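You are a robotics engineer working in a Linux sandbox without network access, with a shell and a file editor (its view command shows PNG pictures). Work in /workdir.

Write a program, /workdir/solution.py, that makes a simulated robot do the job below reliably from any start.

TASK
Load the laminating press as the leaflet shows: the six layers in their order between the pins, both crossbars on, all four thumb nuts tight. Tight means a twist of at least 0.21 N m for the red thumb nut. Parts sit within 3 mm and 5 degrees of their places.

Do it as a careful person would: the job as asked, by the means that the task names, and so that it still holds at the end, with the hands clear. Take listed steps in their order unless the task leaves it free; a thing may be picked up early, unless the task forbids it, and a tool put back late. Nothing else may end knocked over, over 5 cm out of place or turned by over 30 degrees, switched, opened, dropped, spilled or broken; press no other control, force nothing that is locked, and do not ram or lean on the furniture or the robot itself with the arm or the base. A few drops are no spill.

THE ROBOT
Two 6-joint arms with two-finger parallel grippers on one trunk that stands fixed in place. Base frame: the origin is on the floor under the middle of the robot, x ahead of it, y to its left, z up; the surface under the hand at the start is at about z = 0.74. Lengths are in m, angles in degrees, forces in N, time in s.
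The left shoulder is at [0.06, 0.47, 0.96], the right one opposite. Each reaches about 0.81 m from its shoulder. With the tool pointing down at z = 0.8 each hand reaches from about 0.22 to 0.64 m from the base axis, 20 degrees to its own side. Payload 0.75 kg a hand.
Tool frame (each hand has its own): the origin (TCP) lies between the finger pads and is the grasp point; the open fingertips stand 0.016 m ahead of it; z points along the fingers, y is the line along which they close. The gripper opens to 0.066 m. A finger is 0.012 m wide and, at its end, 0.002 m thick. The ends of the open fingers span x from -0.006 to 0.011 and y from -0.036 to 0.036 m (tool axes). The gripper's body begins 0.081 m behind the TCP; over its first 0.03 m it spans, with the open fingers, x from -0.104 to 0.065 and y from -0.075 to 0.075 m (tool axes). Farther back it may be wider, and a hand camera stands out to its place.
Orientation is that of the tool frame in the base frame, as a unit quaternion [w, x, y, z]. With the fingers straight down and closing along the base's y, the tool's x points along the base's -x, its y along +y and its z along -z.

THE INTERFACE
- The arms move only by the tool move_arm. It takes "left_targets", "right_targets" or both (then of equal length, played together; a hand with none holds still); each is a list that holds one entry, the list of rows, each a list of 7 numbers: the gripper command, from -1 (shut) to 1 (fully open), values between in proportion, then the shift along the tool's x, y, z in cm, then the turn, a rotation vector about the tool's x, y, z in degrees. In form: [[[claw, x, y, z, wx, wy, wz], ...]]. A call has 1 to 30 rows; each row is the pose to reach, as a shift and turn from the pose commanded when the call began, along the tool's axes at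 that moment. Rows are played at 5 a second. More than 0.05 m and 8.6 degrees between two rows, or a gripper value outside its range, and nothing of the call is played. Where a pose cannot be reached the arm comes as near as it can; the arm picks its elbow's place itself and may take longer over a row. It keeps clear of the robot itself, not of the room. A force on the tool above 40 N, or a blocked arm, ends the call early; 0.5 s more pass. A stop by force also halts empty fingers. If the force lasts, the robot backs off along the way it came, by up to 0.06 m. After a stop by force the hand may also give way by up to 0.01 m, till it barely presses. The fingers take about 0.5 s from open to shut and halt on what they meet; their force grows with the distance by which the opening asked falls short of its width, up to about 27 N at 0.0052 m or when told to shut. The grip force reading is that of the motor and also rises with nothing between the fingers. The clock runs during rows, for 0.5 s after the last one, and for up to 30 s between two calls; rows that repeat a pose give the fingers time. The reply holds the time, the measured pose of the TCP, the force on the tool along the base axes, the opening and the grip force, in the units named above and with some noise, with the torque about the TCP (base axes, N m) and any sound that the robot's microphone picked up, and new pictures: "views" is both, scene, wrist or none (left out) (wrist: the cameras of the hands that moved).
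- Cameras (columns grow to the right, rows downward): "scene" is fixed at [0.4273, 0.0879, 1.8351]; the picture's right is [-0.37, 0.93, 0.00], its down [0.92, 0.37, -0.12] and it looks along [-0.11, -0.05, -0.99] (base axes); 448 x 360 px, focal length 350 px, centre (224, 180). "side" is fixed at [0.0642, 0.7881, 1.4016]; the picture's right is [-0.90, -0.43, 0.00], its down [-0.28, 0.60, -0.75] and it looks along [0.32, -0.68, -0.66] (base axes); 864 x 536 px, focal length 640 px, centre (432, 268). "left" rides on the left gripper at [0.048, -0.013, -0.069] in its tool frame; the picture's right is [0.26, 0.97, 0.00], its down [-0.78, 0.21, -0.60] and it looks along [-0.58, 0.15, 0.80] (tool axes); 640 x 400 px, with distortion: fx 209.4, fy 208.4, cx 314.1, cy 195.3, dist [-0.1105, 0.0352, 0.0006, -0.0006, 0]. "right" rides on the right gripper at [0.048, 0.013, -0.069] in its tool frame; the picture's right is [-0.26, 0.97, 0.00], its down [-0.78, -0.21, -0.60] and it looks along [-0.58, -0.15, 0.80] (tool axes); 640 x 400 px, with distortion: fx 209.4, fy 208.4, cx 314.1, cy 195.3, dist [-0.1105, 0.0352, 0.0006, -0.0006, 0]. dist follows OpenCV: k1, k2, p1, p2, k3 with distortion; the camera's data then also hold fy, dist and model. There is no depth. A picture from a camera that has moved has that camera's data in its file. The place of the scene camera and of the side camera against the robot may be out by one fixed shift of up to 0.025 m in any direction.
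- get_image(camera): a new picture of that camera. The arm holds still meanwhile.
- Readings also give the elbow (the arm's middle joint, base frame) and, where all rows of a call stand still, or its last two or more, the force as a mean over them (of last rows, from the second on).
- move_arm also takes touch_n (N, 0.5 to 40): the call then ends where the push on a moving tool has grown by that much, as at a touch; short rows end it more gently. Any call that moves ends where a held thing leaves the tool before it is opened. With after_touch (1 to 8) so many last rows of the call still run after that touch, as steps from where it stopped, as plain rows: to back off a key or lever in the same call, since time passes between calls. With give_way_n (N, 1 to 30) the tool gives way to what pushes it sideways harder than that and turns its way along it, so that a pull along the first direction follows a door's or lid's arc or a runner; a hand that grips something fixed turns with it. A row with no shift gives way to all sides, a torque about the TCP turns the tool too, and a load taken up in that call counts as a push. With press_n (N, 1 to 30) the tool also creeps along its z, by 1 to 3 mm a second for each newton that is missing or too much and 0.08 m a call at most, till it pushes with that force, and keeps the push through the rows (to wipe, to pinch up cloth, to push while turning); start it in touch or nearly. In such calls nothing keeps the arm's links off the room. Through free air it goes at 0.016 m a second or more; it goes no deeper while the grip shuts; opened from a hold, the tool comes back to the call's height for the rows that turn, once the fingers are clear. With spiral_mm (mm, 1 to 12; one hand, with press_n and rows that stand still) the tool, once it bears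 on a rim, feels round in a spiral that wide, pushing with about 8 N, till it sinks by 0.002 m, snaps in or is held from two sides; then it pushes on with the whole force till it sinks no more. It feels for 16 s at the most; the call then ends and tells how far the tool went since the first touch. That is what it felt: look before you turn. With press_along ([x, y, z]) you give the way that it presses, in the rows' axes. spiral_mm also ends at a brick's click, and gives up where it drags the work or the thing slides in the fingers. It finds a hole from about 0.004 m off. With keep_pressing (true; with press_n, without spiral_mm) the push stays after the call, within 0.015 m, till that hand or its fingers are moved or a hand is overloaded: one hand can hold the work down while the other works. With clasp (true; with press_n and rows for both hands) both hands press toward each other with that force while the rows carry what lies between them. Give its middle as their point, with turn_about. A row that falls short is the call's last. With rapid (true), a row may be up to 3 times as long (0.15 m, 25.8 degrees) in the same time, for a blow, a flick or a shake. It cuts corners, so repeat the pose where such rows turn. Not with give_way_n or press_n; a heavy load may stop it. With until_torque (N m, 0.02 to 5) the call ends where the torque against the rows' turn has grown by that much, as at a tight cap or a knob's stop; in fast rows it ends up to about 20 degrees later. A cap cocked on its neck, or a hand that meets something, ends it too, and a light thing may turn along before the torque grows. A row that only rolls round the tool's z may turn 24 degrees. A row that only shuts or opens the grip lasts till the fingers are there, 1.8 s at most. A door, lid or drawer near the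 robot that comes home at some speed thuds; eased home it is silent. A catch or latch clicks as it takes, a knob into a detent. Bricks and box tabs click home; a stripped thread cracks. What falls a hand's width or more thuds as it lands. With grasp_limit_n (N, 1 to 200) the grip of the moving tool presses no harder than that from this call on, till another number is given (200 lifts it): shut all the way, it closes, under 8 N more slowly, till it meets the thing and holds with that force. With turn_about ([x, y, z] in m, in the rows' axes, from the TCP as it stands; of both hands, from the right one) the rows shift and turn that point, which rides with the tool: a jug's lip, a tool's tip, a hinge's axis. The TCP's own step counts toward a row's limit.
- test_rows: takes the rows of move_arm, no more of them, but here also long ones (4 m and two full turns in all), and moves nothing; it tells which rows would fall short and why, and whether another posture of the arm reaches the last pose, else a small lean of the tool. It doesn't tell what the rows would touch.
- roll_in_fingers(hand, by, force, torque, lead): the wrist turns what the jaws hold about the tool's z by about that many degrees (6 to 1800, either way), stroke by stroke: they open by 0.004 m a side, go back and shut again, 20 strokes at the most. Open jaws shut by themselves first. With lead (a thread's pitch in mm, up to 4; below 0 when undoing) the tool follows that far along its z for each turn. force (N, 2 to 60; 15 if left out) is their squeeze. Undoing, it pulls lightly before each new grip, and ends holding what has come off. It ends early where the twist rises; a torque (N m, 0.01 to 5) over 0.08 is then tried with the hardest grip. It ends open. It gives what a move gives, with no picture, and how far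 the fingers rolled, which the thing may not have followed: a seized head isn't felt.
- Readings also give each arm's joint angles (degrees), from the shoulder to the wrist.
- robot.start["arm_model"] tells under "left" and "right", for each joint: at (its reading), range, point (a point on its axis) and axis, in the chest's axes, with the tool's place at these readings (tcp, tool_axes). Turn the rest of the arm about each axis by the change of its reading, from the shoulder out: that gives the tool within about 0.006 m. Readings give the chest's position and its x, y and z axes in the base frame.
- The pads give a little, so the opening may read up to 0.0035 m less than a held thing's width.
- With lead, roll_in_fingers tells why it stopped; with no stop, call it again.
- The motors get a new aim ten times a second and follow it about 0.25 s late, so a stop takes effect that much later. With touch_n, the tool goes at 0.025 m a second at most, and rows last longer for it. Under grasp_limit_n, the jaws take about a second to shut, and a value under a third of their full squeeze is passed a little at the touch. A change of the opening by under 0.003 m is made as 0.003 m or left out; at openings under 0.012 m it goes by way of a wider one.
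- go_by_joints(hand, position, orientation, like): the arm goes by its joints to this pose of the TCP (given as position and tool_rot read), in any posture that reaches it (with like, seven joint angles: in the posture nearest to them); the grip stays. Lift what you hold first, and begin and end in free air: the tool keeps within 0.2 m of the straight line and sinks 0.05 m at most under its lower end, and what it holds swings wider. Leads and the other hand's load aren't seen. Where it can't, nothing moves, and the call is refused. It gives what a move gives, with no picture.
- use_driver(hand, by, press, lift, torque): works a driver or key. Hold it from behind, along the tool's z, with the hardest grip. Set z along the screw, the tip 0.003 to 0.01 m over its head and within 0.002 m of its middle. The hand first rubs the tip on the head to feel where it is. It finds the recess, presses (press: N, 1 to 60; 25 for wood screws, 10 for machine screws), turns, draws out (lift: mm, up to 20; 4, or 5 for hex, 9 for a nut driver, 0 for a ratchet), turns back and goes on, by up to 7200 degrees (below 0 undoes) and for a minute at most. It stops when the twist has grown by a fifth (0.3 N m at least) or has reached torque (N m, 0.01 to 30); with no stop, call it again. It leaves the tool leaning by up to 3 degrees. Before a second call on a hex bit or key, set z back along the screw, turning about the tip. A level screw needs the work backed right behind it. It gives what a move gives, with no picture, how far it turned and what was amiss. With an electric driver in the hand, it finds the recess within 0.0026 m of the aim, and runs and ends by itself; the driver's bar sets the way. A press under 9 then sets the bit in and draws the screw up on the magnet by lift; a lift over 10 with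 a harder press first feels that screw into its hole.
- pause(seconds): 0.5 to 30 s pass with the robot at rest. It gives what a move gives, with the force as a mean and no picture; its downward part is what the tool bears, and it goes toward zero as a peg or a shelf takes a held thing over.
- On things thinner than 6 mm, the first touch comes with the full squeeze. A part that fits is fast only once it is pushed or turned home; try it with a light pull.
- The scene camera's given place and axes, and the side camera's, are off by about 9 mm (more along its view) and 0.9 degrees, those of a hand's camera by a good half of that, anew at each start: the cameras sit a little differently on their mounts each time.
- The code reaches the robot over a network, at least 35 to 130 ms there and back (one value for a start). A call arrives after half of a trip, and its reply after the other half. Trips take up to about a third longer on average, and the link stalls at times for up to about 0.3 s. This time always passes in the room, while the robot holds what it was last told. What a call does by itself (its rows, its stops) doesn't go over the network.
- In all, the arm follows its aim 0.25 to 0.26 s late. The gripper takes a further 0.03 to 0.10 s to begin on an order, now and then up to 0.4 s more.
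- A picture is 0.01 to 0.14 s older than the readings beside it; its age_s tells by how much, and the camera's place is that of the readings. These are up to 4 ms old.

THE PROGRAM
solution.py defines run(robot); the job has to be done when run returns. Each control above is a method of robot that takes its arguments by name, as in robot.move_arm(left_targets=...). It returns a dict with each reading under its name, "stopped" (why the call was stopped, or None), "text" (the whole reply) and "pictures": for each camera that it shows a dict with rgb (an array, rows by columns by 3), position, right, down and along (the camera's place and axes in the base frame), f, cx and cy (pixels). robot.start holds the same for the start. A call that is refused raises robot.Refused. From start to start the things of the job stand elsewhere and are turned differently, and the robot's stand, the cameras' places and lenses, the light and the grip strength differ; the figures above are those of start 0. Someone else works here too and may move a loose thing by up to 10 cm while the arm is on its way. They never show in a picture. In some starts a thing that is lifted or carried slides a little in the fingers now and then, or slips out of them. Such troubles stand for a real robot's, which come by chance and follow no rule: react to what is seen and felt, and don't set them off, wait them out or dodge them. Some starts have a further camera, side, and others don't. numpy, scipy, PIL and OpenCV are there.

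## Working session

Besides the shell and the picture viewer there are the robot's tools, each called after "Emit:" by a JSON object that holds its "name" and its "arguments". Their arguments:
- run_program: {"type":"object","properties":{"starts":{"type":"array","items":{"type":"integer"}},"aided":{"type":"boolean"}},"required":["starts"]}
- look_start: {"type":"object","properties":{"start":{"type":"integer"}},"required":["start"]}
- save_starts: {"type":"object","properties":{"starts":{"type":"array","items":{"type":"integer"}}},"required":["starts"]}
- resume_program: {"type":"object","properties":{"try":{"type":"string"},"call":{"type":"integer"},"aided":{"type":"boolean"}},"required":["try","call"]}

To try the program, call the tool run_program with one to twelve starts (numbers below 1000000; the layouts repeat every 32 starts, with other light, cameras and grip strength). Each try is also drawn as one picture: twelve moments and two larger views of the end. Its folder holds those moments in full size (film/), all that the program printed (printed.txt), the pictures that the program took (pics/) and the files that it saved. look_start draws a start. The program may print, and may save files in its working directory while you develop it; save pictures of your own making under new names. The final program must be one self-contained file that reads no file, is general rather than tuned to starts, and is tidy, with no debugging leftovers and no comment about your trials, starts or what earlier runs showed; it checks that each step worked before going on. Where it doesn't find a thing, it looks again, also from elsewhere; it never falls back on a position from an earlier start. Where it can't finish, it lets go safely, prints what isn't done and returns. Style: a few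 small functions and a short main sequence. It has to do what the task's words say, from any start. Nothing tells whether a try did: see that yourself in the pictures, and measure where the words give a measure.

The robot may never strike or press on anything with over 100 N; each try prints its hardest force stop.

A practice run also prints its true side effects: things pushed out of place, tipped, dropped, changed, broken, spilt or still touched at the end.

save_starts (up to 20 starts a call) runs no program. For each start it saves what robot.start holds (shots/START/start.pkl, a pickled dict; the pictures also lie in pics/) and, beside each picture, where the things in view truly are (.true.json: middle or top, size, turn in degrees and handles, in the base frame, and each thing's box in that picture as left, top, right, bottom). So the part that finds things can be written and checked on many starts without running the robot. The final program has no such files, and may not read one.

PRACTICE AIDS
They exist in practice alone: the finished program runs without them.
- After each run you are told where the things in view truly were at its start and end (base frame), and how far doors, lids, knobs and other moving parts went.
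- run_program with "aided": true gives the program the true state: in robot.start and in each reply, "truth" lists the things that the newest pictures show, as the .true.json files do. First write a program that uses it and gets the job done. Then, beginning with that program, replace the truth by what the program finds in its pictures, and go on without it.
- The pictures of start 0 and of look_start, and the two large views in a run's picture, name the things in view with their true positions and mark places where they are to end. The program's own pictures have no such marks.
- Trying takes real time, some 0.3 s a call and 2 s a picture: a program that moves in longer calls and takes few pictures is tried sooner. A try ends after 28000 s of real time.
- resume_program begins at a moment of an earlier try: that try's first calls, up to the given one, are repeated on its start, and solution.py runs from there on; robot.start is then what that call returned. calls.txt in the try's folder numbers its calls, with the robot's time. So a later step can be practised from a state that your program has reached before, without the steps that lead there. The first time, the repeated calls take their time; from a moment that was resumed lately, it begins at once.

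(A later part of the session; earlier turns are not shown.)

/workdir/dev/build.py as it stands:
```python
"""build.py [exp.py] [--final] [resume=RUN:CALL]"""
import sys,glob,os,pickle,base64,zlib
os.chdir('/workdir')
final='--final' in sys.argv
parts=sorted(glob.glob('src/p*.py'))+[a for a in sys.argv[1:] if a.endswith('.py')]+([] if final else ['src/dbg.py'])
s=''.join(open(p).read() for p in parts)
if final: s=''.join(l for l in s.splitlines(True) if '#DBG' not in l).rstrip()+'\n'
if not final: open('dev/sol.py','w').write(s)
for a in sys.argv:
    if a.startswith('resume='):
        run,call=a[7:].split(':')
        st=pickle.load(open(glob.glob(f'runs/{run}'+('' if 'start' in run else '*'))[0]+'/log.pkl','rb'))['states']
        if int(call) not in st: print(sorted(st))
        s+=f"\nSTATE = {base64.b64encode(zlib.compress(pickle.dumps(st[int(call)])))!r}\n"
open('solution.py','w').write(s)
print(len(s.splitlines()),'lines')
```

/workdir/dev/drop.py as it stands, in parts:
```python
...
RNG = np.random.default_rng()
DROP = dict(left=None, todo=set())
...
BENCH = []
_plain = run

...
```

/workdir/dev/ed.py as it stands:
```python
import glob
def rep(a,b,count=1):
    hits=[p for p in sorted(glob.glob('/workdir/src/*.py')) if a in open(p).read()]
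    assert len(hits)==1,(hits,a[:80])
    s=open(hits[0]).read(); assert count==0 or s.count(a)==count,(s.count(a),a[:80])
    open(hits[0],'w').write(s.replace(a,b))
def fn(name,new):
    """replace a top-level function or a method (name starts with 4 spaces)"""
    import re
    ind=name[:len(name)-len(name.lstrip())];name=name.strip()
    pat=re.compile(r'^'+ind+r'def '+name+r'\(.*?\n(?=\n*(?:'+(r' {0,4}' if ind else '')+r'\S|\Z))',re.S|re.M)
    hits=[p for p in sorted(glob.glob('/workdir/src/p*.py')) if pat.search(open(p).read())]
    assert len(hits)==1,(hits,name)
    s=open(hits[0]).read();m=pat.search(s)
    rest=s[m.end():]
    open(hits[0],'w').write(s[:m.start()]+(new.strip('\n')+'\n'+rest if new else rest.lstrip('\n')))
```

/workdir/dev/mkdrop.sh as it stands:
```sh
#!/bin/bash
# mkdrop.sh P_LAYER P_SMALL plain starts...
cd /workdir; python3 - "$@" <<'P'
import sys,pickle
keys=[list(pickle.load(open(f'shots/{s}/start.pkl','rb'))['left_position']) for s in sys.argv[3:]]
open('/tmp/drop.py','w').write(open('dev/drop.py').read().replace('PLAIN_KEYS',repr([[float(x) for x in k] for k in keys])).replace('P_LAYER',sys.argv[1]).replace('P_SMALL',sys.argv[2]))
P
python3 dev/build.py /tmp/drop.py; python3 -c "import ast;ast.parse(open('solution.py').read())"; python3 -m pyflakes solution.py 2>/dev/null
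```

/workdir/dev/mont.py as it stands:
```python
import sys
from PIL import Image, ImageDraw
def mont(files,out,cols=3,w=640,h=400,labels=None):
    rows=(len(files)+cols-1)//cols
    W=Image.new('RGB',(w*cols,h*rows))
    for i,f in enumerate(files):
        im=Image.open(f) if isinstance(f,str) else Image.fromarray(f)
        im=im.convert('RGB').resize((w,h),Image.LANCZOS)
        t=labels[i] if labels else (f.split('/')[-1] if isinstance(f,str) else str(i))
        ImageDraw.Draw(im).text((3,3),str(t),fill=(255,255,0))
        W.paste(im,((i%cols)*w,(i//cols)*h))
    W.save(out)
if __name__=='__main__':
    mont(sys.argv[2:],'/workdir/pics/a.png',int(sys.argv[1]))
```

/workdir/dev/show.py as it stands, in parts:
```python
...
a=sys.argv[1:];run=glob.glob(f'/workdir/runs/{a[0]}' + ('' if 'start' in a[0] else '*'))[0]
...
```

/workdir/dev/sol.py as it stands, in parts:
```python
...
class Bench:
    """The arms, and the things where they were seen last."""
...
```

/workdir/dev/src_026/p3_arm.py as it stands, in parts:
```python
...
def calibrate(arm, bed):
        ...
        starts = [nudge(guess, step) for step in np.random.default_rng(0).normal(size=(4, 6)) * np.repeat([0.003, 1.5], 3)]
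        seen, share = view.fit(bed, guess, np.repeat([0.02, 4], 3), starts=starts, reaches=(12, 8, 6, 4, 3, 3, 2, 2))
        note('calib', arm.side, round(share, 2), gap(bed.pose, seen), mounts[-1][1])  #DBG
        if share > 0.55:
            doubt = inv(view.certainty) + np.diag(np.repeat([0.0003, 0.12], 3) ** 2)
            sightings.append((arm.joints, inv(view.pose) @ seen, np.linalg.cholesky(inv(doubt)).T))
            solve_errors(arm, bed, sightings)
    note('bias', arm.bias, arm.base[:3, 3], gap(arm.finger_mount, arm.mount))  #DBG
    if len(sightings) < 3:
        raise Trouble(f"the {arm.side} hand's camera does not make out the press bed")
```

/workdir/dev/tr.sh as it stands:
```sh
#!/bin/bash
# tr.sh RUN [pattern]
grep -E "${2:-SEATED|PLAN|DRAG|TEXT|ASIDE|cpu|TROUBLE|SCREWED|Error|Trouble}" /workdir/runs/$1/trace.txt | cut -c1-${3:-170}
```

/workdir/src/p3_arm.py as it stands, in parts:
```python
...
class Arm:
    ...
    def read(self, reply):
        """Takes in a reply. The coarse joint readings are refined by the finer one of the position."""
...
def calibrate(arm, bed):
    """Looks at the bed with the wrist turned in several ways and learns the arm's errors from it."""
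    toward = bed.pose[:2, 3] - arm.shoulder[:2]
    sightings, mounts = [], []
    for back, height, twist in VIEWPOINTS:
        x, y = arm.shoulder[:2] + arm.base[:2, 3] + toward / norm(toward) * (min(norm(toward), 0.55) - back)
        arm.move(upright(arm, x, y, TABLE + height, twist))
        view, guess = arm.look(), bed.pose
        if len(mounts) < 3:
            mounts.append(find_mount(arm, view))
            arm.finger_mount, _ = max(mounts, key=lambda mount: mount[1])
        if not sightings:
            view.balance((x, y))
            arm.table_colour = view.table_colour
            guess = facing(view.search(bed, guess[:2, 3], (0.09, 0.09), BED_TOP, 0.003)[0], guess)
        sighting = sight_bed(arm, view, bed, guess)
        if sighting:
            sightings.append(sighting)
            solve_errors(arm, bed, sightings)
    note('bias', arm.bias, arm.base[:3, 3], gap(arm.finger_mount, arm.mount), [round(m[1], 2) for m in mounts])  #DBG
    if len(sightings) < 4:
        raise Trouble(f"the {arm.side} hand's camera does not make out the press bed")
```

```bash
cd /workdir && grep "calib" runs/02[346]*/trace.txt | awk '$5<0.73' | cut -c1-140; echo; for k in "  bed" "watch" "near" "SEATED" " nut "; do echo -n "$k: "; grep -h -- "$k" runs/02[46]*/trace.txt | grep -v "measure\|scene\|PLAN\|ASIDE\|FALLEN\|TROUBLE" | sed 's/^[^]]*\] //' | awk '{print $1}' | sort -n | awk '{a[NR]=$1} END{for(i=1;i<=14;i++) printf "%s ",a[i]; print "| 2%:",a[int(NR*.02)],"10%:",a[int(NR*.1)],"n",NR}'; done; grep -h SEATED runs/02[46]*/trace.txt | sed 's/\[[^]]*\]//' | awk '{for(i=4;i<=NF;i++) if($i+0>0){print $(i+1),$4;break}}' | sort -n | head -8 | tr '\n' ';'; echo; grep "scene bed" runs/02[46]*/trace.txt | awk '{print $(NF-1),$NF,$1}' | sort -n | head -4;  grep "scene bed" runs/02[46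]*/trace.txt | awk '{print $NF,$(NF-1),$1}' | sort -n | head -4
```

```text
runs/023_start16/trace.txt:26 v7: calib right 0.71 [-0.0294 -0.0079 -0.0084 -2.31 3.77 2.53] 0.9731
runs/023_start16/trace.txt:32 v10: calib right 0.72 [-0. 0.0003 0.0006 0.49 -0.33 -0.0781] 0.8844
runs/023_start4/trace.txt:9 v1: calib left 0.51 [-0.0019 0.0361 0.0023 1.33 0.37 -3.71] 0.985
runs/023_start4/trace.txt:11 v2: calib left 0.48 [-0.0021 0.0396 -0.0005 -4.08 -2.96 -1.32] 0.8599
runs/023_start5/trace.txt:32 v10: calib right 0.72 [0.0001 -0.0001 0.0005 0.40 -0.0481 0.037] 0.8935
runs/024_start20/trace.txt:33 v11: calib right 0.71 [-0.0007 0.0009 0.0012 0.54 -0.13 -0.0497] 0.895
runs/024_start4/trace.txt:9 v1: calib left 0.52 [0.0073 0.027 -0.0085 1.05 -0.62 -1.79] 0.978
runs/024_start4/trace.txt:11 v2: calib left 0.49 [-0.0019 0.0394 -0.0007 -4.33 -3.17 -1.17] 0.864
runs/026_start70/trace.txt:33 v11: calib right 0.72 [0.0004 -0.0002 0.0001 -0.11 -0.15 -0.0811] 0.887

  bed: 0.129 0.18 0.609 0.631 0.633 0.639 0.642 0.649 0.656 0.663 0.681 0.684 0.684 0.692 | 2%: 0.737 10%: 0.816 n 2107
watch: 0.363 0.651 0.748 0.752 0.752 0.753 0.753 0.756 0.757 0.759 0.76 0.76 0.76 0.761 | 2%: 0.78 10%: 0.815 n 2263
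near: 0 0 0 0 0 0 0 0.0443 0.124 0.638 0.722 0.76 0.766 0.802 | 2%: 0 10%: 0.911 n 399
SEATED: 0.596 0.624 0.634 0.654 0.662 0.683 0.685 0.698 0.707 0.709 0.718 0.722 0.723 0.724 | 2%: 0.654 10%: 0.743 n 248
 nut : 0.308 0.321 0.654 0.685 0.698 0.701 0.707 0.709 0.709 0.713 0.716 0.725 0.728 0.732 | 2%: 0.716 10%: 0.802 n 591
0.477 thumb;0.589 plywood;0.615 plywood;0.65 plywood;0.672 plywood;0.676 plywood;0.677 crossbar;0.677 plywood;
0.193 0.685 runs/026_start31/trace.txt:921
0.198 0.667 runs/026_start31/trace.txt:947
0.221 0.86 runs/024_start4/trace.txt:317
0.242 0.792 runs/026_start31/trace.txt:264
0.667 0.198 runs/026_start31/trace.txt:947
0.682 0.361 runs/024_start19/trace.txt:848
0.685 0.193 runs/026_start31/trace.txt:921
0.695 0.373 runs/024_start19/trace.txt:716
```

```bash
cd /workdir && python3 - <<'P'
import sys; sys.path.insert(0,'dev')
from ed import *
rep("if len(sightings) < 4:","if len(sightings) < 3:")
s=open('dev/drop.py').read()
s=s[:s.index('_plain = run')]+'''_binit = Bench.__init__


def _dinit(self, robot, parts):
    _binit(self, robot, parts); BENCH.append(self)
    DROP['todo'] = {id(p) for p in parts if RNG.random() < (P_LAYER if p.is_layer else P_SMALL)}


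Bench.__init__ = _dinit
'''
open('dev/drop.py','w').write(s)
P
dev/mkdrop.sh 0.5 0.35
```

```text
1664 lines
```

Emit:
{"name": "run_program", "arguments": {"starts": [86,98,101,107,111,113,114,115,116,120,121,122], "aided": true}}

```text
start 86: the program ran to its end; ended at 1659 s after 606 calls; force stops 0; side effects: none; picture: runs/028_start86/film.png
truly, at the start (base frame, m): press bed middle [0.355, 0.112, 0.8], turned -120.0 degrees; cork pad middle [0.416, 0.416, 0.756], turned -87.0 degrees; green backing strip middle [0.271, -0.227, 0.755], turned -69.0 degrees; plywood core middle [0.322, 0.433, 0.761], turned -77.0 degrees; white laminate strip middle [0.257, 0.407, 0.755], turned -87.0 degrees; cork pad middle [0.425, -0.168, 0.756], turned -69.0 degrees; black caul middle [0.3, -0.226, 0.765], turned -137.0 degrees; beech crossbar middle [0.532, 0.175, 0.749], turned -81.0 degrees; beech crossbar middle [0.535, 0.003, 0.749], turned -89.0 degrees; red thumb nut middle [0.509, 0.401, 0.749], turned -66.0 degrees; red thumb nut middle [0.52, 0.327, 0.749], turned -73.0 degrees; red thumb nut middle [0.629, -0.116, 0.749], turned 159.0 degrees; red thumb nut middle [0.561, -0.3, 0.749], turned 104.0 degrees; batten rest middle [0.35, -0.196, 0.747], turned -69.0 degrees; batten rest middle [0.336, 0.412, 0.747], turned -87.0 degrees; leaflet middle [0.673, 0.19, 0.873], turned -91.0 degrees
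truly, at the end (base frame, m): press bed middle [0.293, 0.033, 0.8], turned -101.0 degrees; cork pad middle [0.293, 0.033, 0.772], turned 79.0 degrees; green backing strip middle [0.293, 0.034, 0.776], turned -101.0 degrees; plywood core middle [0.293, 0.034, 0.784], turned -101.0 degrees; white laminate strip middle [0.293, 0.033, 0.793], turned -101.0 degrees; cork pad middle [0.292, 0.033, 0.796], turned -101.0 degrees; black caul middle [0.292, 0.033, 0.807], turned -101.0 degrees; beech crossbar middle [0.303, 0.087, 0.825], turned -11.0 degrees; beech crossbar middle [0.282, -0.02, 0.825], turned 169.0 degrees; red thumb nut middle [0.459, 0.388, 0.753], turned -89.0 degrees; red thumb nut middle [0.52, 0.327, 0.749], turned -73.0 degrees; red thumb nut middle [0.629, -0.116, 0.749], turned 159.0 degrees; red thumb nut middle [0.561, -0.3, 0.749], turned 104.0 degrees
Stopped: the thumb nut is not where it was. Not loaded: thumb nut, thumb nut, thumb nut, thumb nut. The thumb nuts are not all tight.

start 98: the program ran to its end; ended at 2187 s after 951 calls; force stops 0; side effects: none; picture: runs/028_start98/film.png
truly, at the start (base frame, m): press bed middle [0.429, -0.03, 0.8], turned -82.0 degrees; cork pad middle [0.477, 0.235, 0.756], turned -90.0 degrees; green backing strip middle [0.327, -0.365, 0.755], turned -81.0 degrees; plywood core middle [0.315, 0.314, 0.763], turned -64.0 degrees; white laminate strip middle [0.317, 0.234, 0.755], turned -90.0 degrees; cork pad middle [0.49, -0.339, 0.756], turned -81.0 degrees; black caul middle [0.37, -0.327, 0.764], turned 74.0 degrees; beech crossbar middle [0.603, 0.034, 0.749], turned -105.0 degrees; beech crossbar middle [0.612, -0.121, 0.749], turned -108.0 degrees; red thumb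 nut middle [0.691, 0.283, 0.749], turned 111.0 degrees; red thumb nut middle [0.56, 0.288, 0.749], turned -54.0 degrees; red thumb nut middle [0.619, -0.243, 0.749], turned -119.0 degrees; red thumb nut middle [0.679, -0.25, 0.749], turned -100.0 degrees; batten rest middle [0.397, 0.234, 0.747], turned -90.0 degrees; batten rest middle [0.411, -0.352, 0.747], turned -81.0 degrees
truly, at the end (base frame, m): press bed middle [0.325, -0.004, 0.8], turned -80.0 degrees; cork pad middle [0.324, -0.005, 0.796], turned -80.0 degrees; green backing strip middle [0.325, -0.005, 0.776], turned -80.0 degrees; plywood core middle [0.325, -0.005, 0.784], turned -80.0 degrees; white laminate strip middle [0.324, -0.005, 0.793], turned -80.0 degrees; cork pad middle [0.325, -0.004, 0.772], turned -80.0 degrees; black caul middle [0.325, -0.004, 0.808], turned 100.0 degrees; beech crossbar middle [0.315, 0.049, 0.826], turned 10.0 degrees; beech crossbar middle [0.334, -0.059, 0.826], turned 10.0 degrees; red thumb nut middle [0.364, 0.059, 0.844], turned -89.0 degrees; red thumb nut middle [0.266, 0.041, 0.844], turned 25.0 degrees; red thumb nut middle [0.285, -0.067, 0.844], turned -58.0 degrees; red thumb nut middle [0.384, -0.049, 0.844], turned -21.0 degrees
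The press is loaded and its four thumb nuts are tight.

start 101: the program ran to its end; ended at 2228 s after 959 calls; force stops 0; side effects: none; picture: runs/028_start101/film.png
truly, at the start (base frame, m): press bed middle [0.356, -0.015, 0.8], turned -89.0 degrees; cork pad middle [0.416, 0.304, 0.756], turned -91.0 degrees; green backing strip middle [0.271, -0.286, 0.755], turned -88.0 degrees; plywood core middle [0.33, 0.272, 0.761], turned 76.0 degrees; white laminate strip middle [0.257, 0.308, 0.755], turned -91.0 degrees; cork pad middle [0.436, -0.281, 0.756], turned -88.0 degrees; black caul middle [0.287, -0.36, 0.765], turned -112.0 degrees; beech crossbar middle [0.479, 0.089, 0.749], turned -83.0 degrees; beech crossbar middle [0.557, -0.083, 0.749], turned -82.0 degrees; red thumb nut middle [0.631, 0.316, 0.749], turned -123.0 degrees; red thumb nut middle [0.6, 0.124, 0.749], turned -84.0 degrees; red thumb nut middle [0.566, -0.191, 0.749], turned -113.0 degrees; red thumb nut middle [0.549, -0.384, 0.749], turned 129.0 degrees; batten rest middle [0.356, -0.284, 0.747], turned -88.0 degrees; batten rest middle [0.337, 0.306, 0.747], turned -91.0 degrees; leaflet middle [0.753, 0.023, 0.873], turned -90.0 degrees
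truly, at the end (base frame, m): press bed middle [0.347, -0.018, 0.8], turned -90.0 degrees; cork pad middle [0.347, -0.017, 0.772], turned -90.0 degrees; green backing strip middle [0.348, -0.017, 0.776], turned 90.0 degrees; plywood core middle [0.348, -0.018, 0.784], turned 90.0 degrees; white laminate strip middle [0.348, -0.018, 0.793], turned -90.0 degrees; cork pad middle [0.347, -0.018, 0.796], turned -91.0 degrees; black caul middle [0.347, -0.018, 0.808], turned -90.0 degrees; beech crossbar middle [0.348, 0.038, 0.826], turned 179.0 degrees; beech crossbar middle [0.347, -0.072, 0.826], turned -1.0 degrees; red thumb nut middle [0.298, 0.038, 0.843], turned -96.0 degrees; red thumb nut middle [0.398, 0.037, 0.844], turned 166.0 degrees; red thumb nut middle [0.397, -0.073, 0.844], turned -164.0 degrees; red thumb nut middle [0.297, -0.072, 0.843], turned -86.0 degrees
The press is loaded and its four thumb nuts are tight.

start 107: the program ran to its end; ended at 2458 s after 863 calls; force stops 0; side effects: none; picture: runs/028_start107/film.png
truly, at the start (base frame, m): press bed middle [0.437, 0.001, 0.8], turned -104.0 degrees; cork pad middle [0.471, 0.274, 0.756], turned -90.0 degrees; green backing strip middle [0.314, -0.301, 0.755], turned -100.0 degrees; plywood core middle [0.311, 0.358, 0.763], turned 101.0 degrees; white laminate strip middle [0.311, 0.273, 0.755], turned -90.0 degrees; cork pad middle [0.477, -0.329, 0.756], turned -100.0 degrees; black caul middle [0.309, -0.355, 0.765], turned -134.0 degrees; beech crossbar middle [0.603, 0.072, 0.749], turned -87.0 degrees; beech crossbar middle [0.597, -0.086, 0.749], turned -92.0 degrees; red thumb nut middle [0.615, 0.259, 0.749], turned -97.0 degrees; red thumb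 nut middle [0.615, 0.181, 0.749], turned -80.0 degrees; red thumb nut middle [0.594, -0.234, 0.749], turned -76.0 degrees; red thumb nut middle [0.594, -0.384, 0.749], turned 126.0 degrees; batten rest middle [0.398, -0.315, 0.747], turned -100.0 degrees; batten rest middle [0.391, 0.273, 0.747], turned -90.0 degrees
truly, at the end (base frame, m): press bed middle [0.364, 0.005, 0.8], turned -112.0 degrees; cork pad middle [0.364, 0.006, 0.796], turned -112.0 degrees; green backing strip middle [0.364, 0.005, 0.776], turned -112.0 degrees; plywood core middle [0.364, 0.006, 0.784], turned 68.0 degrees; white laminate strip middle [0.365, 0.004, 0.793], turned -112.0 degrees; cork pad middle [0.364, 0.005, 0.772], turned -112.0 degrees; black caul middle [0.364, 0.005, 0.807], turned -112.0 degrees; beech crossbar middle [0.386, 0.056, 0.825], turned 158.0 degrees; beech crossbar middle [0.344, -0.046, 0.825], turned -23.0 degrees; red thumb nut middle [0.475, 0.161, 0.755], turned 36.0 degrees; red thumb nut middle [0.615, 0.181, 0.749], turned -80.0 degrees; red thumb nut middle [0.39, -0.065, 0.851], turned -174.0 degrees; red thumb nut middle [0.298, -0.027, 0.851], turned -26.0 degrees
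Stopped: the thumb nut is not where it was. Not loaded: thumb nut, thumb nut. The thumb nuts are not all tight.

start 111: the program ran to its end; ended at 754 s after 283 calls; force stops 0; side effects: none; picture: runs/028_start111/film.png
truly, at the start (base frame, m): press bed middle [0.377, 0.037, 0.8], turned -80.0 degrees; cork pad middle [0.423, 0.311, 0.756], turned -104.0 degrees; green backing strip middle [0.261, -0.265, 0.763], turned -81.0 degrees; plywood core middle [0.234, 0.091, 0.747], turned -92.0 degrees; white laminate strip middle [0.268, 0.35, 0.755], turned -104.0 degrees; cork pad middle [0.424, -0.238, 0.756], turned -81.0 degrees; black caul middle [0.322, -0.347, 0.761], turned -70.0 degrees; beech crossbar middle [0.545, 0.131, 0.749], turned -90.0 degrees; beech crossbar middle [0.519, -0.04, 0.749], turned -90.0 degrees; red thumb nut middle [0.53, 0.381, 0.749], turned 80.0 degrees; red thumb nut middle [0.525, 0.274, 0.749], turned -110.0 degrees; red thumb nut middle [0.528, -0.192, 0.749], turned -18.0 degrees; red thumb nut middle [0.625, -0.172, 0.749], turned -170.0 degrees; batten rest middle [0.346, 0.331, 0.747], turned -104.0 degrees; batten rest middle [0.345, -0.251, 0.747], turned -81.0 degrees; leaflet middle [0.733, 0.111, 0.873], turned -72.0 degrees
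truly, at the end (base frame, m): press bed middle [0.375, 0.026, 0.8], turned -80.0 degrees; cork pad middle [0.375, 0.027, 0.772], turned -80.0 degrees; green backing strip middle [0.261, -0.265, 0.763], turned -81.0 degrees; plywood core middle [0.234, 0.091, 0.747], turned -92.0 degrees; white laminate strip middle [0.268, 0.35, 0.755], turned -104.0 degrees; cork pad middle [0.424, -0.238, 0.756], turned -81.0 degrees; black caul middle [0.322, -0.347, 0.761], turned -70.0 degrees; beech crossbar middle [0.545, 0.131, 0.749], turned -90.0 degrees; beech crossbar middle [0.519, -0.04, 0.749], turned -90.0 degrees; red thumb nut middle [0.53, 0.381, 0.749], turned 80.0 degrees; red thumb nut middle [0.565, 0.325, 0.749], turned -103.0 degrees; red thumb nut middle [0.528, -0.192, 0.749], turned -18.0 degrees; red thumb nut middle [0.625, -0.172, 0.749], turned -170.0 degrees
Stopped: the left arm was stopped on its way. Not loaded: green backing strip, plywood core, white laminate strip, cork pad, black caul, crossbar, crossbar, thumb nut, thumb nut, thumb nut, thumb nut. The thumb nuts are not all tight.

start 113: the program ran to its end; ended at 701 s after 252 calls; force stops 0; side effects: none; picture: runs/028_start113/film.png
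truly, at the start (base frame, m): press bed middle [0.392, 0.024, 0.8], turned 85.0 degrees; cork pad middle [0.417, 0.286, 0.756], turned -93.0 degrees; green backing strip middle [0.272, -0.244, 0.763], turned -90.0 degrees; plywood core middle [0.256, 0.338, 0.763], turned 103.0 degrees; white laminate strip middle [0.258, 0.293, 0.755], turned -93.0 degrees; cork pad middle [0.437, -0.244, 0.756], turned -90.0 degrees; black caul middle [0.316, -0.335, 0.761], turned 94.0 degrees; beech crossbar middle [0.543, 0.149, 0.749], turned -78.0 degrees; beech crossbar middle [0.555, -0.017, 0.749], turned -106.0 degrees; red thumb nut middle [0.614, 0.313, 0.749], turned 137.0 degrees; red thumb nut middle [0.539, 0.309, 0.749], turned -105.0 degrees; red thumb nut middle [0.512, -0.153, 0.749], turned -106.0 degrees; red thumb nut middle [0.652, -0.255, 0.749], turned -90.0 degrees; batten rest middle [0.357, -0.243, 0.747], turned -90.0 degrees; batten rest middle [0.337, 0.289, 0.747], turned -93.0 degrees
truly, at the end (base frame, m): press bed middle [0.338, 0.012, 0.8], turned 68.0 degrees; cork pad middle [0.339, 0.011, 0.772], turned -112.0 degrees; green backing strip middle [0.343, -0.048, 0.8], turned -118.0 degrees; plywood core middle [0.256, 0.338, 0.763], turned 103.0 degrees; white laminate strip middle [0.258, 0.293, 0.755], turned -93.0 degrees; cork pad middle [0.437, -0.244, 0.756], turned -90.0 degrees; black caul middle [0.456, -0.427, 0.749], turned 29.0 degrees; beech crossbar middle [0.543, 0.149, 0.749], turned -78.0 degrees; beech crossbar middle [0.555, -0.017, 0.749], turned -106.0 degrees; red thumb nut middle [0.614, 0.313, 0.749], turned 137.0 degrees; red thumb nut middle [0.539, 0.309, 0.749], turned -105.0 degrees; red thumb nut middle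 [0.512, -0.153, 0.749], turned -106.0 degrees; red thumb nut middle [0.652, -0.255, 0.749], turned -90.0 degrees
Stopped: no green backing strip is in sight. Not loaded: green backing strip, plywood core, white laminate strip, cork pad, black caul, crossbar, crossbar, thumb nut, thumb nut, thumb nut, thumb nut. The thumb nuts are not all tight.

start 114: the program ran to its end; ended at 1434 s after 553 calls; force stops 0; side effects: none; picture: runs/028_start114/film.png
truly, at the start (base frame, m): press bed middle [0.449, 0.076, 0.8], turned -84.0 degrees; cork pad middle [0.486, 0.379, 0.756], turned -90.0 degrees; green backing strip middle [0.297, -0.228, 0.761], turned -85.0 degrees; plywood core middle [0.352, 0.455, 0.763], turned -99.0 degrees; white laminate strip middle [0.326, 0.38, 0.755], turned -90.0 degrees; cork pad middle [0.462, -0.213, 0.756], turned -85.0 degrees; black caul middle [0.264, -0.08, 0.758], turned -87.0 degrees; beech crossbar middle [0.576, 0.178, 0.749], turned -94.0 degrees; beech crossbar middle [0.577, 0.015, 0.749], turned -89.0 degrees; red thumb nut middle [0.562, 0.379, 0.749], turned -85.0 degrees; red thumb nut middle [0.576, 0.293, 0.749], turned -78.0 degrees; red thumb nut middle [0.587, -0.125, 0.749], turned 147.0 degrees; red thumb nut middle [0.594, -0.224, 0.749], turned -91.0 degrees; batten rest middle [0.406, 0.379, 0.747], turned -90.0 degrees; batten rest middle [0.382, -0.22, 0.747], turned -85.0 degrees; leaflet middle [0.743, 0.184, 0.873], turned -80.0 degrees
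truly, at the end (base frame, m): press bed middle [0.382, -0.012, 0.8], turned -81.0 degrees; cork pad middle [0.383, -0.012, 0.772], turned -81.0 degrees; green backing strip middle [0.383, -0.011, 0.776], turned -81.0 degrees; plywood core middle [0.352, 0.455, 0.763], turned -99.0 degrees; white laminate strip middle [0.326, 0.38, 0.755], turned -90.0 degrees; cork pad middle [0.463, -0.37, 0.742], turned 179.0 degrees; black caul middle [0.269, -0.03, 0.749], turned -89.0 degrees; beech crossbar middle [0.576, 0.178, 0.749], turned -94.0 degrees; beech crossbar middle [0.577, 0.015, 0.749], turned -89.0 degrees; red thumb nut middle [0.562, 0.379, 0.749], turned -85.0 degrees; red thumb nut middle [0.576, 0.293, 0.749], turned -78.0 degrees; red thumb nut middle [0.587, -0.125, 0.749], turned 147.0 degrees; red thumb nut middle [0.594, -0.224, 0.749], turned -91.0 degrees
Stopped: no plywood core is in sight. Not loaded: cork pad, plywood core, white laminate strip, black caul, crossbar, crossbar, thumb nut, thumb nut, thumb nut, thumb nut. The thumb nuts are not all tight.

start 115: the program ran to its end; ended at 1966 s after 702 calls; force stops 0; side effects: none; picture: runs/028_start115/film.png
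truly, at the start (base frame, m): press bed middle [0.415, 0.041, 0.8], turned 84.0 degrees; cork pad middle [0.52, 0.393, 0.756], turned -81.0 degrees; green backing strip middle [0.362, -0.242, 0.755], turned -83.0 degrees; plywood core middle [0.395, 0.384, 0.763], turned -69.0 degrees; white laminate strip middle [0.362, 0.369, 0.755], turned -81.0 degrees; cork pad middle [0.526, -0.221, 0.756], turned -83.0 degrees; black caul middle [0.396, -0.318, 0.765], turned 125.0 degrees; beech crossbar middle [0.608, 0.088, 0.749], turned 165.0 degrees; beech crossbar middle [0.635, -0.059, 0.749], turned -71.0 degrees; red thumb nut middle [0.664, 0.326, 0.749], turned -109.0 degrees; red thumb nut middle [0.558, 0.191, 0.749], turned -105.0 degrees; red thumb nut middle [0.539, -0.071, 0.749], turned -99.0 degrees; red thumb nut middle [0.657, -0.208, 0.749], turned -57.0 degrees; batten rest middle [0.446, -0.231, 0.747], turned -83.0 degrees; batten rest middle [0.441, 0.381, 0.747], turned -81.0 degrees
truly, at the end (base frame, m): press bed middle [0.373, 0.011, 0.8], turned 86.0 degrees; cork pad middle [0.373, 0.011, 0.772], turned -94.0 degrees; green backing strip middle [0.372, 0.01, 0.776], turned -94.0 degrees; plywood core middle [0.373, 0.011, 0.784], turned -94.0 degrees; white laminate strip middle [0.372, 0.01, 0.793], turned -94.0 degrees; cork pad middle [0.372, 0.011, 0.796], turned -93.0 degrees; black caul middle [0.372, 0.011, 0.807], turned -94.0 degrees; beech crossbar middle [0.376, 0.066, 0.825], turned -3.0 degrees; beech crossbar middle [0.368, -0.044, 0.825], turned 176.0 degrees; red thumb nut middle [0.664, 0.326, 0.749], turned -109.0 degrees; red thumb nut middle [0.578, 0.161, 0.755], turned 37.0 degrees; red thumb nut middle [0.54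, -0.071, 0.749], turned -99.0 degrees; red thumb nut middle [0.657, -0.208, 0.749], turned -57.0 degrees
Stopped: the thumb nut is not where it was. Not loaded: thumb nut, thumb nut, thumb nut, thumb nut. The thumb nuts are not all tight.

start 116: the program ran to its end; ended at 2215 s after 979 calls; force stops 0; side effects: none; picture: runs/028_start116/film.png
truly, at the start (base frame, m): press bed middle [0.445, 0.08, 0.8], turned -91.0 degrees; cork pad middle [0.469, 0.367, 0.756], turned -96.0 degrees; green backing strip middle [0.315, -0.236, 0.755], turned -91.0 degrees; plywood core middle [0.308, 0.09, 0.747], turned 80.0 degrees; white laminate strip middle [0.31, 0.382, 0.755], turned -96.0 degrees; cork pad middle [0.48, -0.238, 0.756], turned -91.0 degrees; black caul middle [0.373, -0.263, 0.764], turned -110.0 degrees; beech crossbar middle [0.58, 0.124, 0.749], turned -80.0 degrees; beech crossbar middle [0.57, -0.034, 0.749], turned -106.0 degrees; red thumb nut middle [0.677, 0.224, 0.749], turned -109.0 degrees; red thumb nut middle [0.592, 0.288, 0.749], turned -57.0 degrees; red thumb nut middle [0.559, -0.153, 0.749], turned -151.0 degrees; red thumb nut middle [0.556, -0.223, 0.749], turned 72.0 degrees; batten rest middle [0.39, 0.374, 0.747], turned -96.0 degrees; batten rest middle [0.4, -0.237, 0.747], turned -91.0 degrees
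truly, at the end (base frame, m): press bed middle [0.355, 0.011, 0.8], turned -99.0 degrees; cork pad middle [0.355, 0.011, 0.772], turned -99.0 degrees; green backing strip middle [0.356, 0.012, 0.776], turned -99.0 degrees; plywood core middle [0.356, 0.011, 0.784], turned 81.0 degrees; white laminate strip middle [0.355, 0.011, 0.793], turned 81.0 degrees; cork pad middle [0.355, 0.011, 0.796], turned -99.0 degrees; black caul middle [0.355, 0.011, 0.808], turned -99.0 degrees; beech crossbar middle [0.364, 0.066, 0.826], turned 170.0 degrees; beech crossbar middle [0.348, -0.042, 0.826], turned -9.0 degrees; red thumb nut middle [0.413, 0.058, 0.843], turned 62.0 degrees; red thumb nut middle [0.314, 0.073, 0.844], turned 27.0 degrees; red thumb nut middle [0.396, -0.051, 0.843], turned 79.0 degrees; red thumb nut middle [0.298, -0.035, 0.844], turned -87.0 degrees
The press is loaded and its four thumb nuts are tight.

start 120: the program ran to its end; ended at 2093 s after 957 calls; force stops 0; side effects: none; picture: runs/028_start120/film.png
truly, at the start (base frame, m): press bed middle [0.407, -0.075, 0.8], turned 81.0 degrees; cork pad middle [0.521, 0.273, 0.756], turned -80.0 degrees; green backing strip middle [0.37, -0.335, 0.755], turned -90.0 degrees; plywood core middle [0.426, 0.232, 0.761], turned 96.0 degrees; white laminate strip middle [0.363, 0.247, 0.755], turned -80.0 degrees; cork pad middle [0.535, -0.335, 0.756], turned -90.0 degrees; black caul middle [0.442, -0.414, 0.762], turned -98.0 degrees; beech crossbar middle [0.644, 0.044, 0.749], turned -99.0 degrees; beech crossbar middle [0.646, -0.147, 0.749], turned -102.0 degrees; red thumb nut middle [0.649, 0.218, 0.749], turned -95.0 degrees; red thumb nut middle [0.569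, 0.056, 0.749], turned -115.0 degrees; red thumb nut middle [0.614, -0.268, 0.749], turned -80.0 degrees; red thumb nut middle [0.66, -0.327, 0.749], turned 56.0 degrees; batten rest middle [0.455, -0.335, 0.747], turned -90.0 degrees; batten rest middle [0.442, 0.26, 0.747], turned -80.0 degrees
truly, at the end (base frame, m): press bed middle [0.353, -0.018, 0.8], turned 88.0 degrees; cork pad middle [0.353, -0.019, 0.796], turned -92.0 degrees; green backing strip middle [0.353, -0.018, 0.776], turned -92.0 degrees; plywood core middle [0.353, -0.018, 0.784], turned 88.0 degrees; white laminate strip middle [0.353, -0.018, 0.793], turned -92.0 degrees; cork pad middle [0.353, -0.018, 0.772], turned -92.0 degrees; black caul middle [0.352, -0.018, 0.808], turned -92.0 degrees; beech crossbar middle [0.354, 0.036, 0.826], turned -2.0 degrees; beech crossbar middle [0.352, -0.072, 0.826], turned -2.0 degrees; red thumb nut middle [0.305, 0.039, 0.844], turned 167.0 degrees; red thumb nut middle [0.405, 0.035, 0.844], turned 35.0 degrees; red thumb nut middle [0.301, -0.071, 0.844], turned 95.0 degrees; red thumb nut middle [0.401, -0.075, 0.844], turned -100.0 degrees
The press is loaded and its four thumb nuts are tight.

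start 121: the program ran to its end; ended at 2405 s after 1049 calls; force stops 0; side effects: none; picture: runs/028_start121/film.png
truly, at the start (base frame, m): press bed middle [0.419, -0.09, 0.8], turned -94.0 degrees; cork pad middle [0.483, 0.204, 0.756], turned -93.0 degrees; green backing strip middle [0.317, -0.383, 0.755], turned -82.0 degrees; plywood core middle [0.293, 0.216, 0.763], turned -99.0 degrees; white laminate strip middle [0.323, 0.213, 0.755], turned -93.0 degrees; cork pad middle [0.481, -0.36, 0.756], turned -82.0 degrees; black caul middle [0.329, -0.342, 0.765], turned -40.0 degrees; beech crossbar middle [0.56, -0.029, 0.749], turned -93.0 degrees; beech crossbar middle [0.564, -0.19, 0.749], turned -101.0 degrees; red thumb nut middle [0.571, 0.182, 0.749], turned -79.0 degrees; red thumb nut middle [0.564, 0.124, 0.749], turned -154.0 degrees; red thumb nut middle [0.585, -0.297, 0.749], turned -110.0 degrees; red thumb nut middle [0.703, -0.327, 0.749], turned -141.0 degrees; batten rest middle [0.401, -0.371, 0.747], turned -82.0 degrees; batten rest middle [0.403, 0.208, 0.747], turned -93.0 degrees
truly, at the end (base frame, m): press bed middle [0.316, -0.035, 0.8], turned -91.0 degrees; cork pad middle [0.316, -0.034, 0.796], turned -91.0 degrees; green backing strip middle [0.317, -0.035, 0.776], turned -91.0 degrees; plywood core middle [0.317, -0.035, 0.784], turned -91.0 degrees; white laminate strip middle [0.316, -0.035, 0.793], turned -91.0 degrees; cork pad middle [0.317, -0.035, 0.772], turned -91.0 degrees; black caul middle [0.316, -0.035, 0.808], turned 89.0 degrees; beech crossbar middle [0.317, 0.021, 0.826], turned 179.0 degrees; beech crossbar middle [0.314, -0.089, 0.826], turned 179.0 degrees;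 red thumb nut middle [0.268, 0.021, 0.844], turned 85.0 degrees; red thumb nut middle [0.368, 0.019, 0.844], turned 28.0 degrees; red thumb nut middle [0.265, -0.089, 0.844], turned 122.0 degrees; red thumb nut middle [0.365, -0.091, 0.844], turned 42.0 degrees
The press is loaded and its four thumb nuts are tight.

start 122: the program ran to its end; ended at 1435 s after 377 calls; force stops 0; side effects: none; picture: runs/028_start122/film.png
truly, at the start (base frame, m): press bed middle [0.351, -0.023, 0.8], turned 6.0 degrees; cork pad middle [0.421, 0.331, 0.756], turned -104.0 degrees; green backing strip middle [0.263, -0.238, 0.755], turned -94.0 degrees; plywood core middle [0.292, 0.218, 0.756], turned -104.0 degrees; white laminate strip middle [0.266, 0.371, 0.755], turned -104.0 degrees; cork pad middle [0.427, -0.251, 0.756], turned -94.0 degrees; black caul middle [0.289, -0.233, 0.765], turned 149.0 degrees; beech crossbar middle [0.527, 0.14, 0.749], turned -91.0 degrees; beech crossbar middle [0.528, -0.016, 0.749], turned -87.0 degrees; red thumb nut middle [0.601, 0.327, 0.749], turned -62.0 degrees; red thumb nut middle [0.434, 0.161, 0.749], turned -83.0 degrees; red thumb nut middle [0.521, -0.205, 0.749], turned -90.0 degrees; red thumb nut middle [0.584, -0.258, 0.749], turned -177.0 degrees; batten rest middle [0.348, -0.244, 0.747], turned -94.0 degrees; batten rest middle [0.343, 0.351, 0.747], turned -104.0 degrees; leaflet middle [0.69, 0.002, 0.873], turned -99.0 degrees
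truly, at the end (base frame, m): press bed middle [0.351, -0.023, 0.8], turned 6.0 degrees; cork pad middle [0.395, 0.099, 0.742], turned 5.0 degrees; green backing strip middle [0.263, -0.238, 0.755], turned -94.0 degrees; plywood core middle [0.528, 0.345, 0.747], turned -91.0 degrees; white laminate strip middle [0.266, 0.371, 0.755], turned -104.0 degrees; cork pad middle [0.427, -0.251, 0.756], turned -94.0 degrees; black caul middle [0.289, -0.233, 0.765], turned 149.0 degrees; beech crossbar middle [0.592, 0.447, 0.749], turned 89.0 degrees; beech crossbar middle [0.528, -0.016, 0.749], turned -87.0 degrees; red thumb nut middle [0.601, 0.327, 0.749], turned -62.0 degrees; red thumb nut middle [0.435, 0.189, 0.749], turned -80.0 degrees; red thumb nut middle [0.521, -0.205, 0.749], turned -90.0 degrees; red thumb nut middle [0.584, -0.258, 0.749], turned -177.0 degrees
Stopped: the cork pad cannot be gripped. Not loaded: cork pad, green backing strip, plywood core, white laminate strip, cork pad, black caul, crossbar, crossbar, thumb nut, thumb nut, thumb nut, thumb nut. The thumb nuts are not all tight.
```

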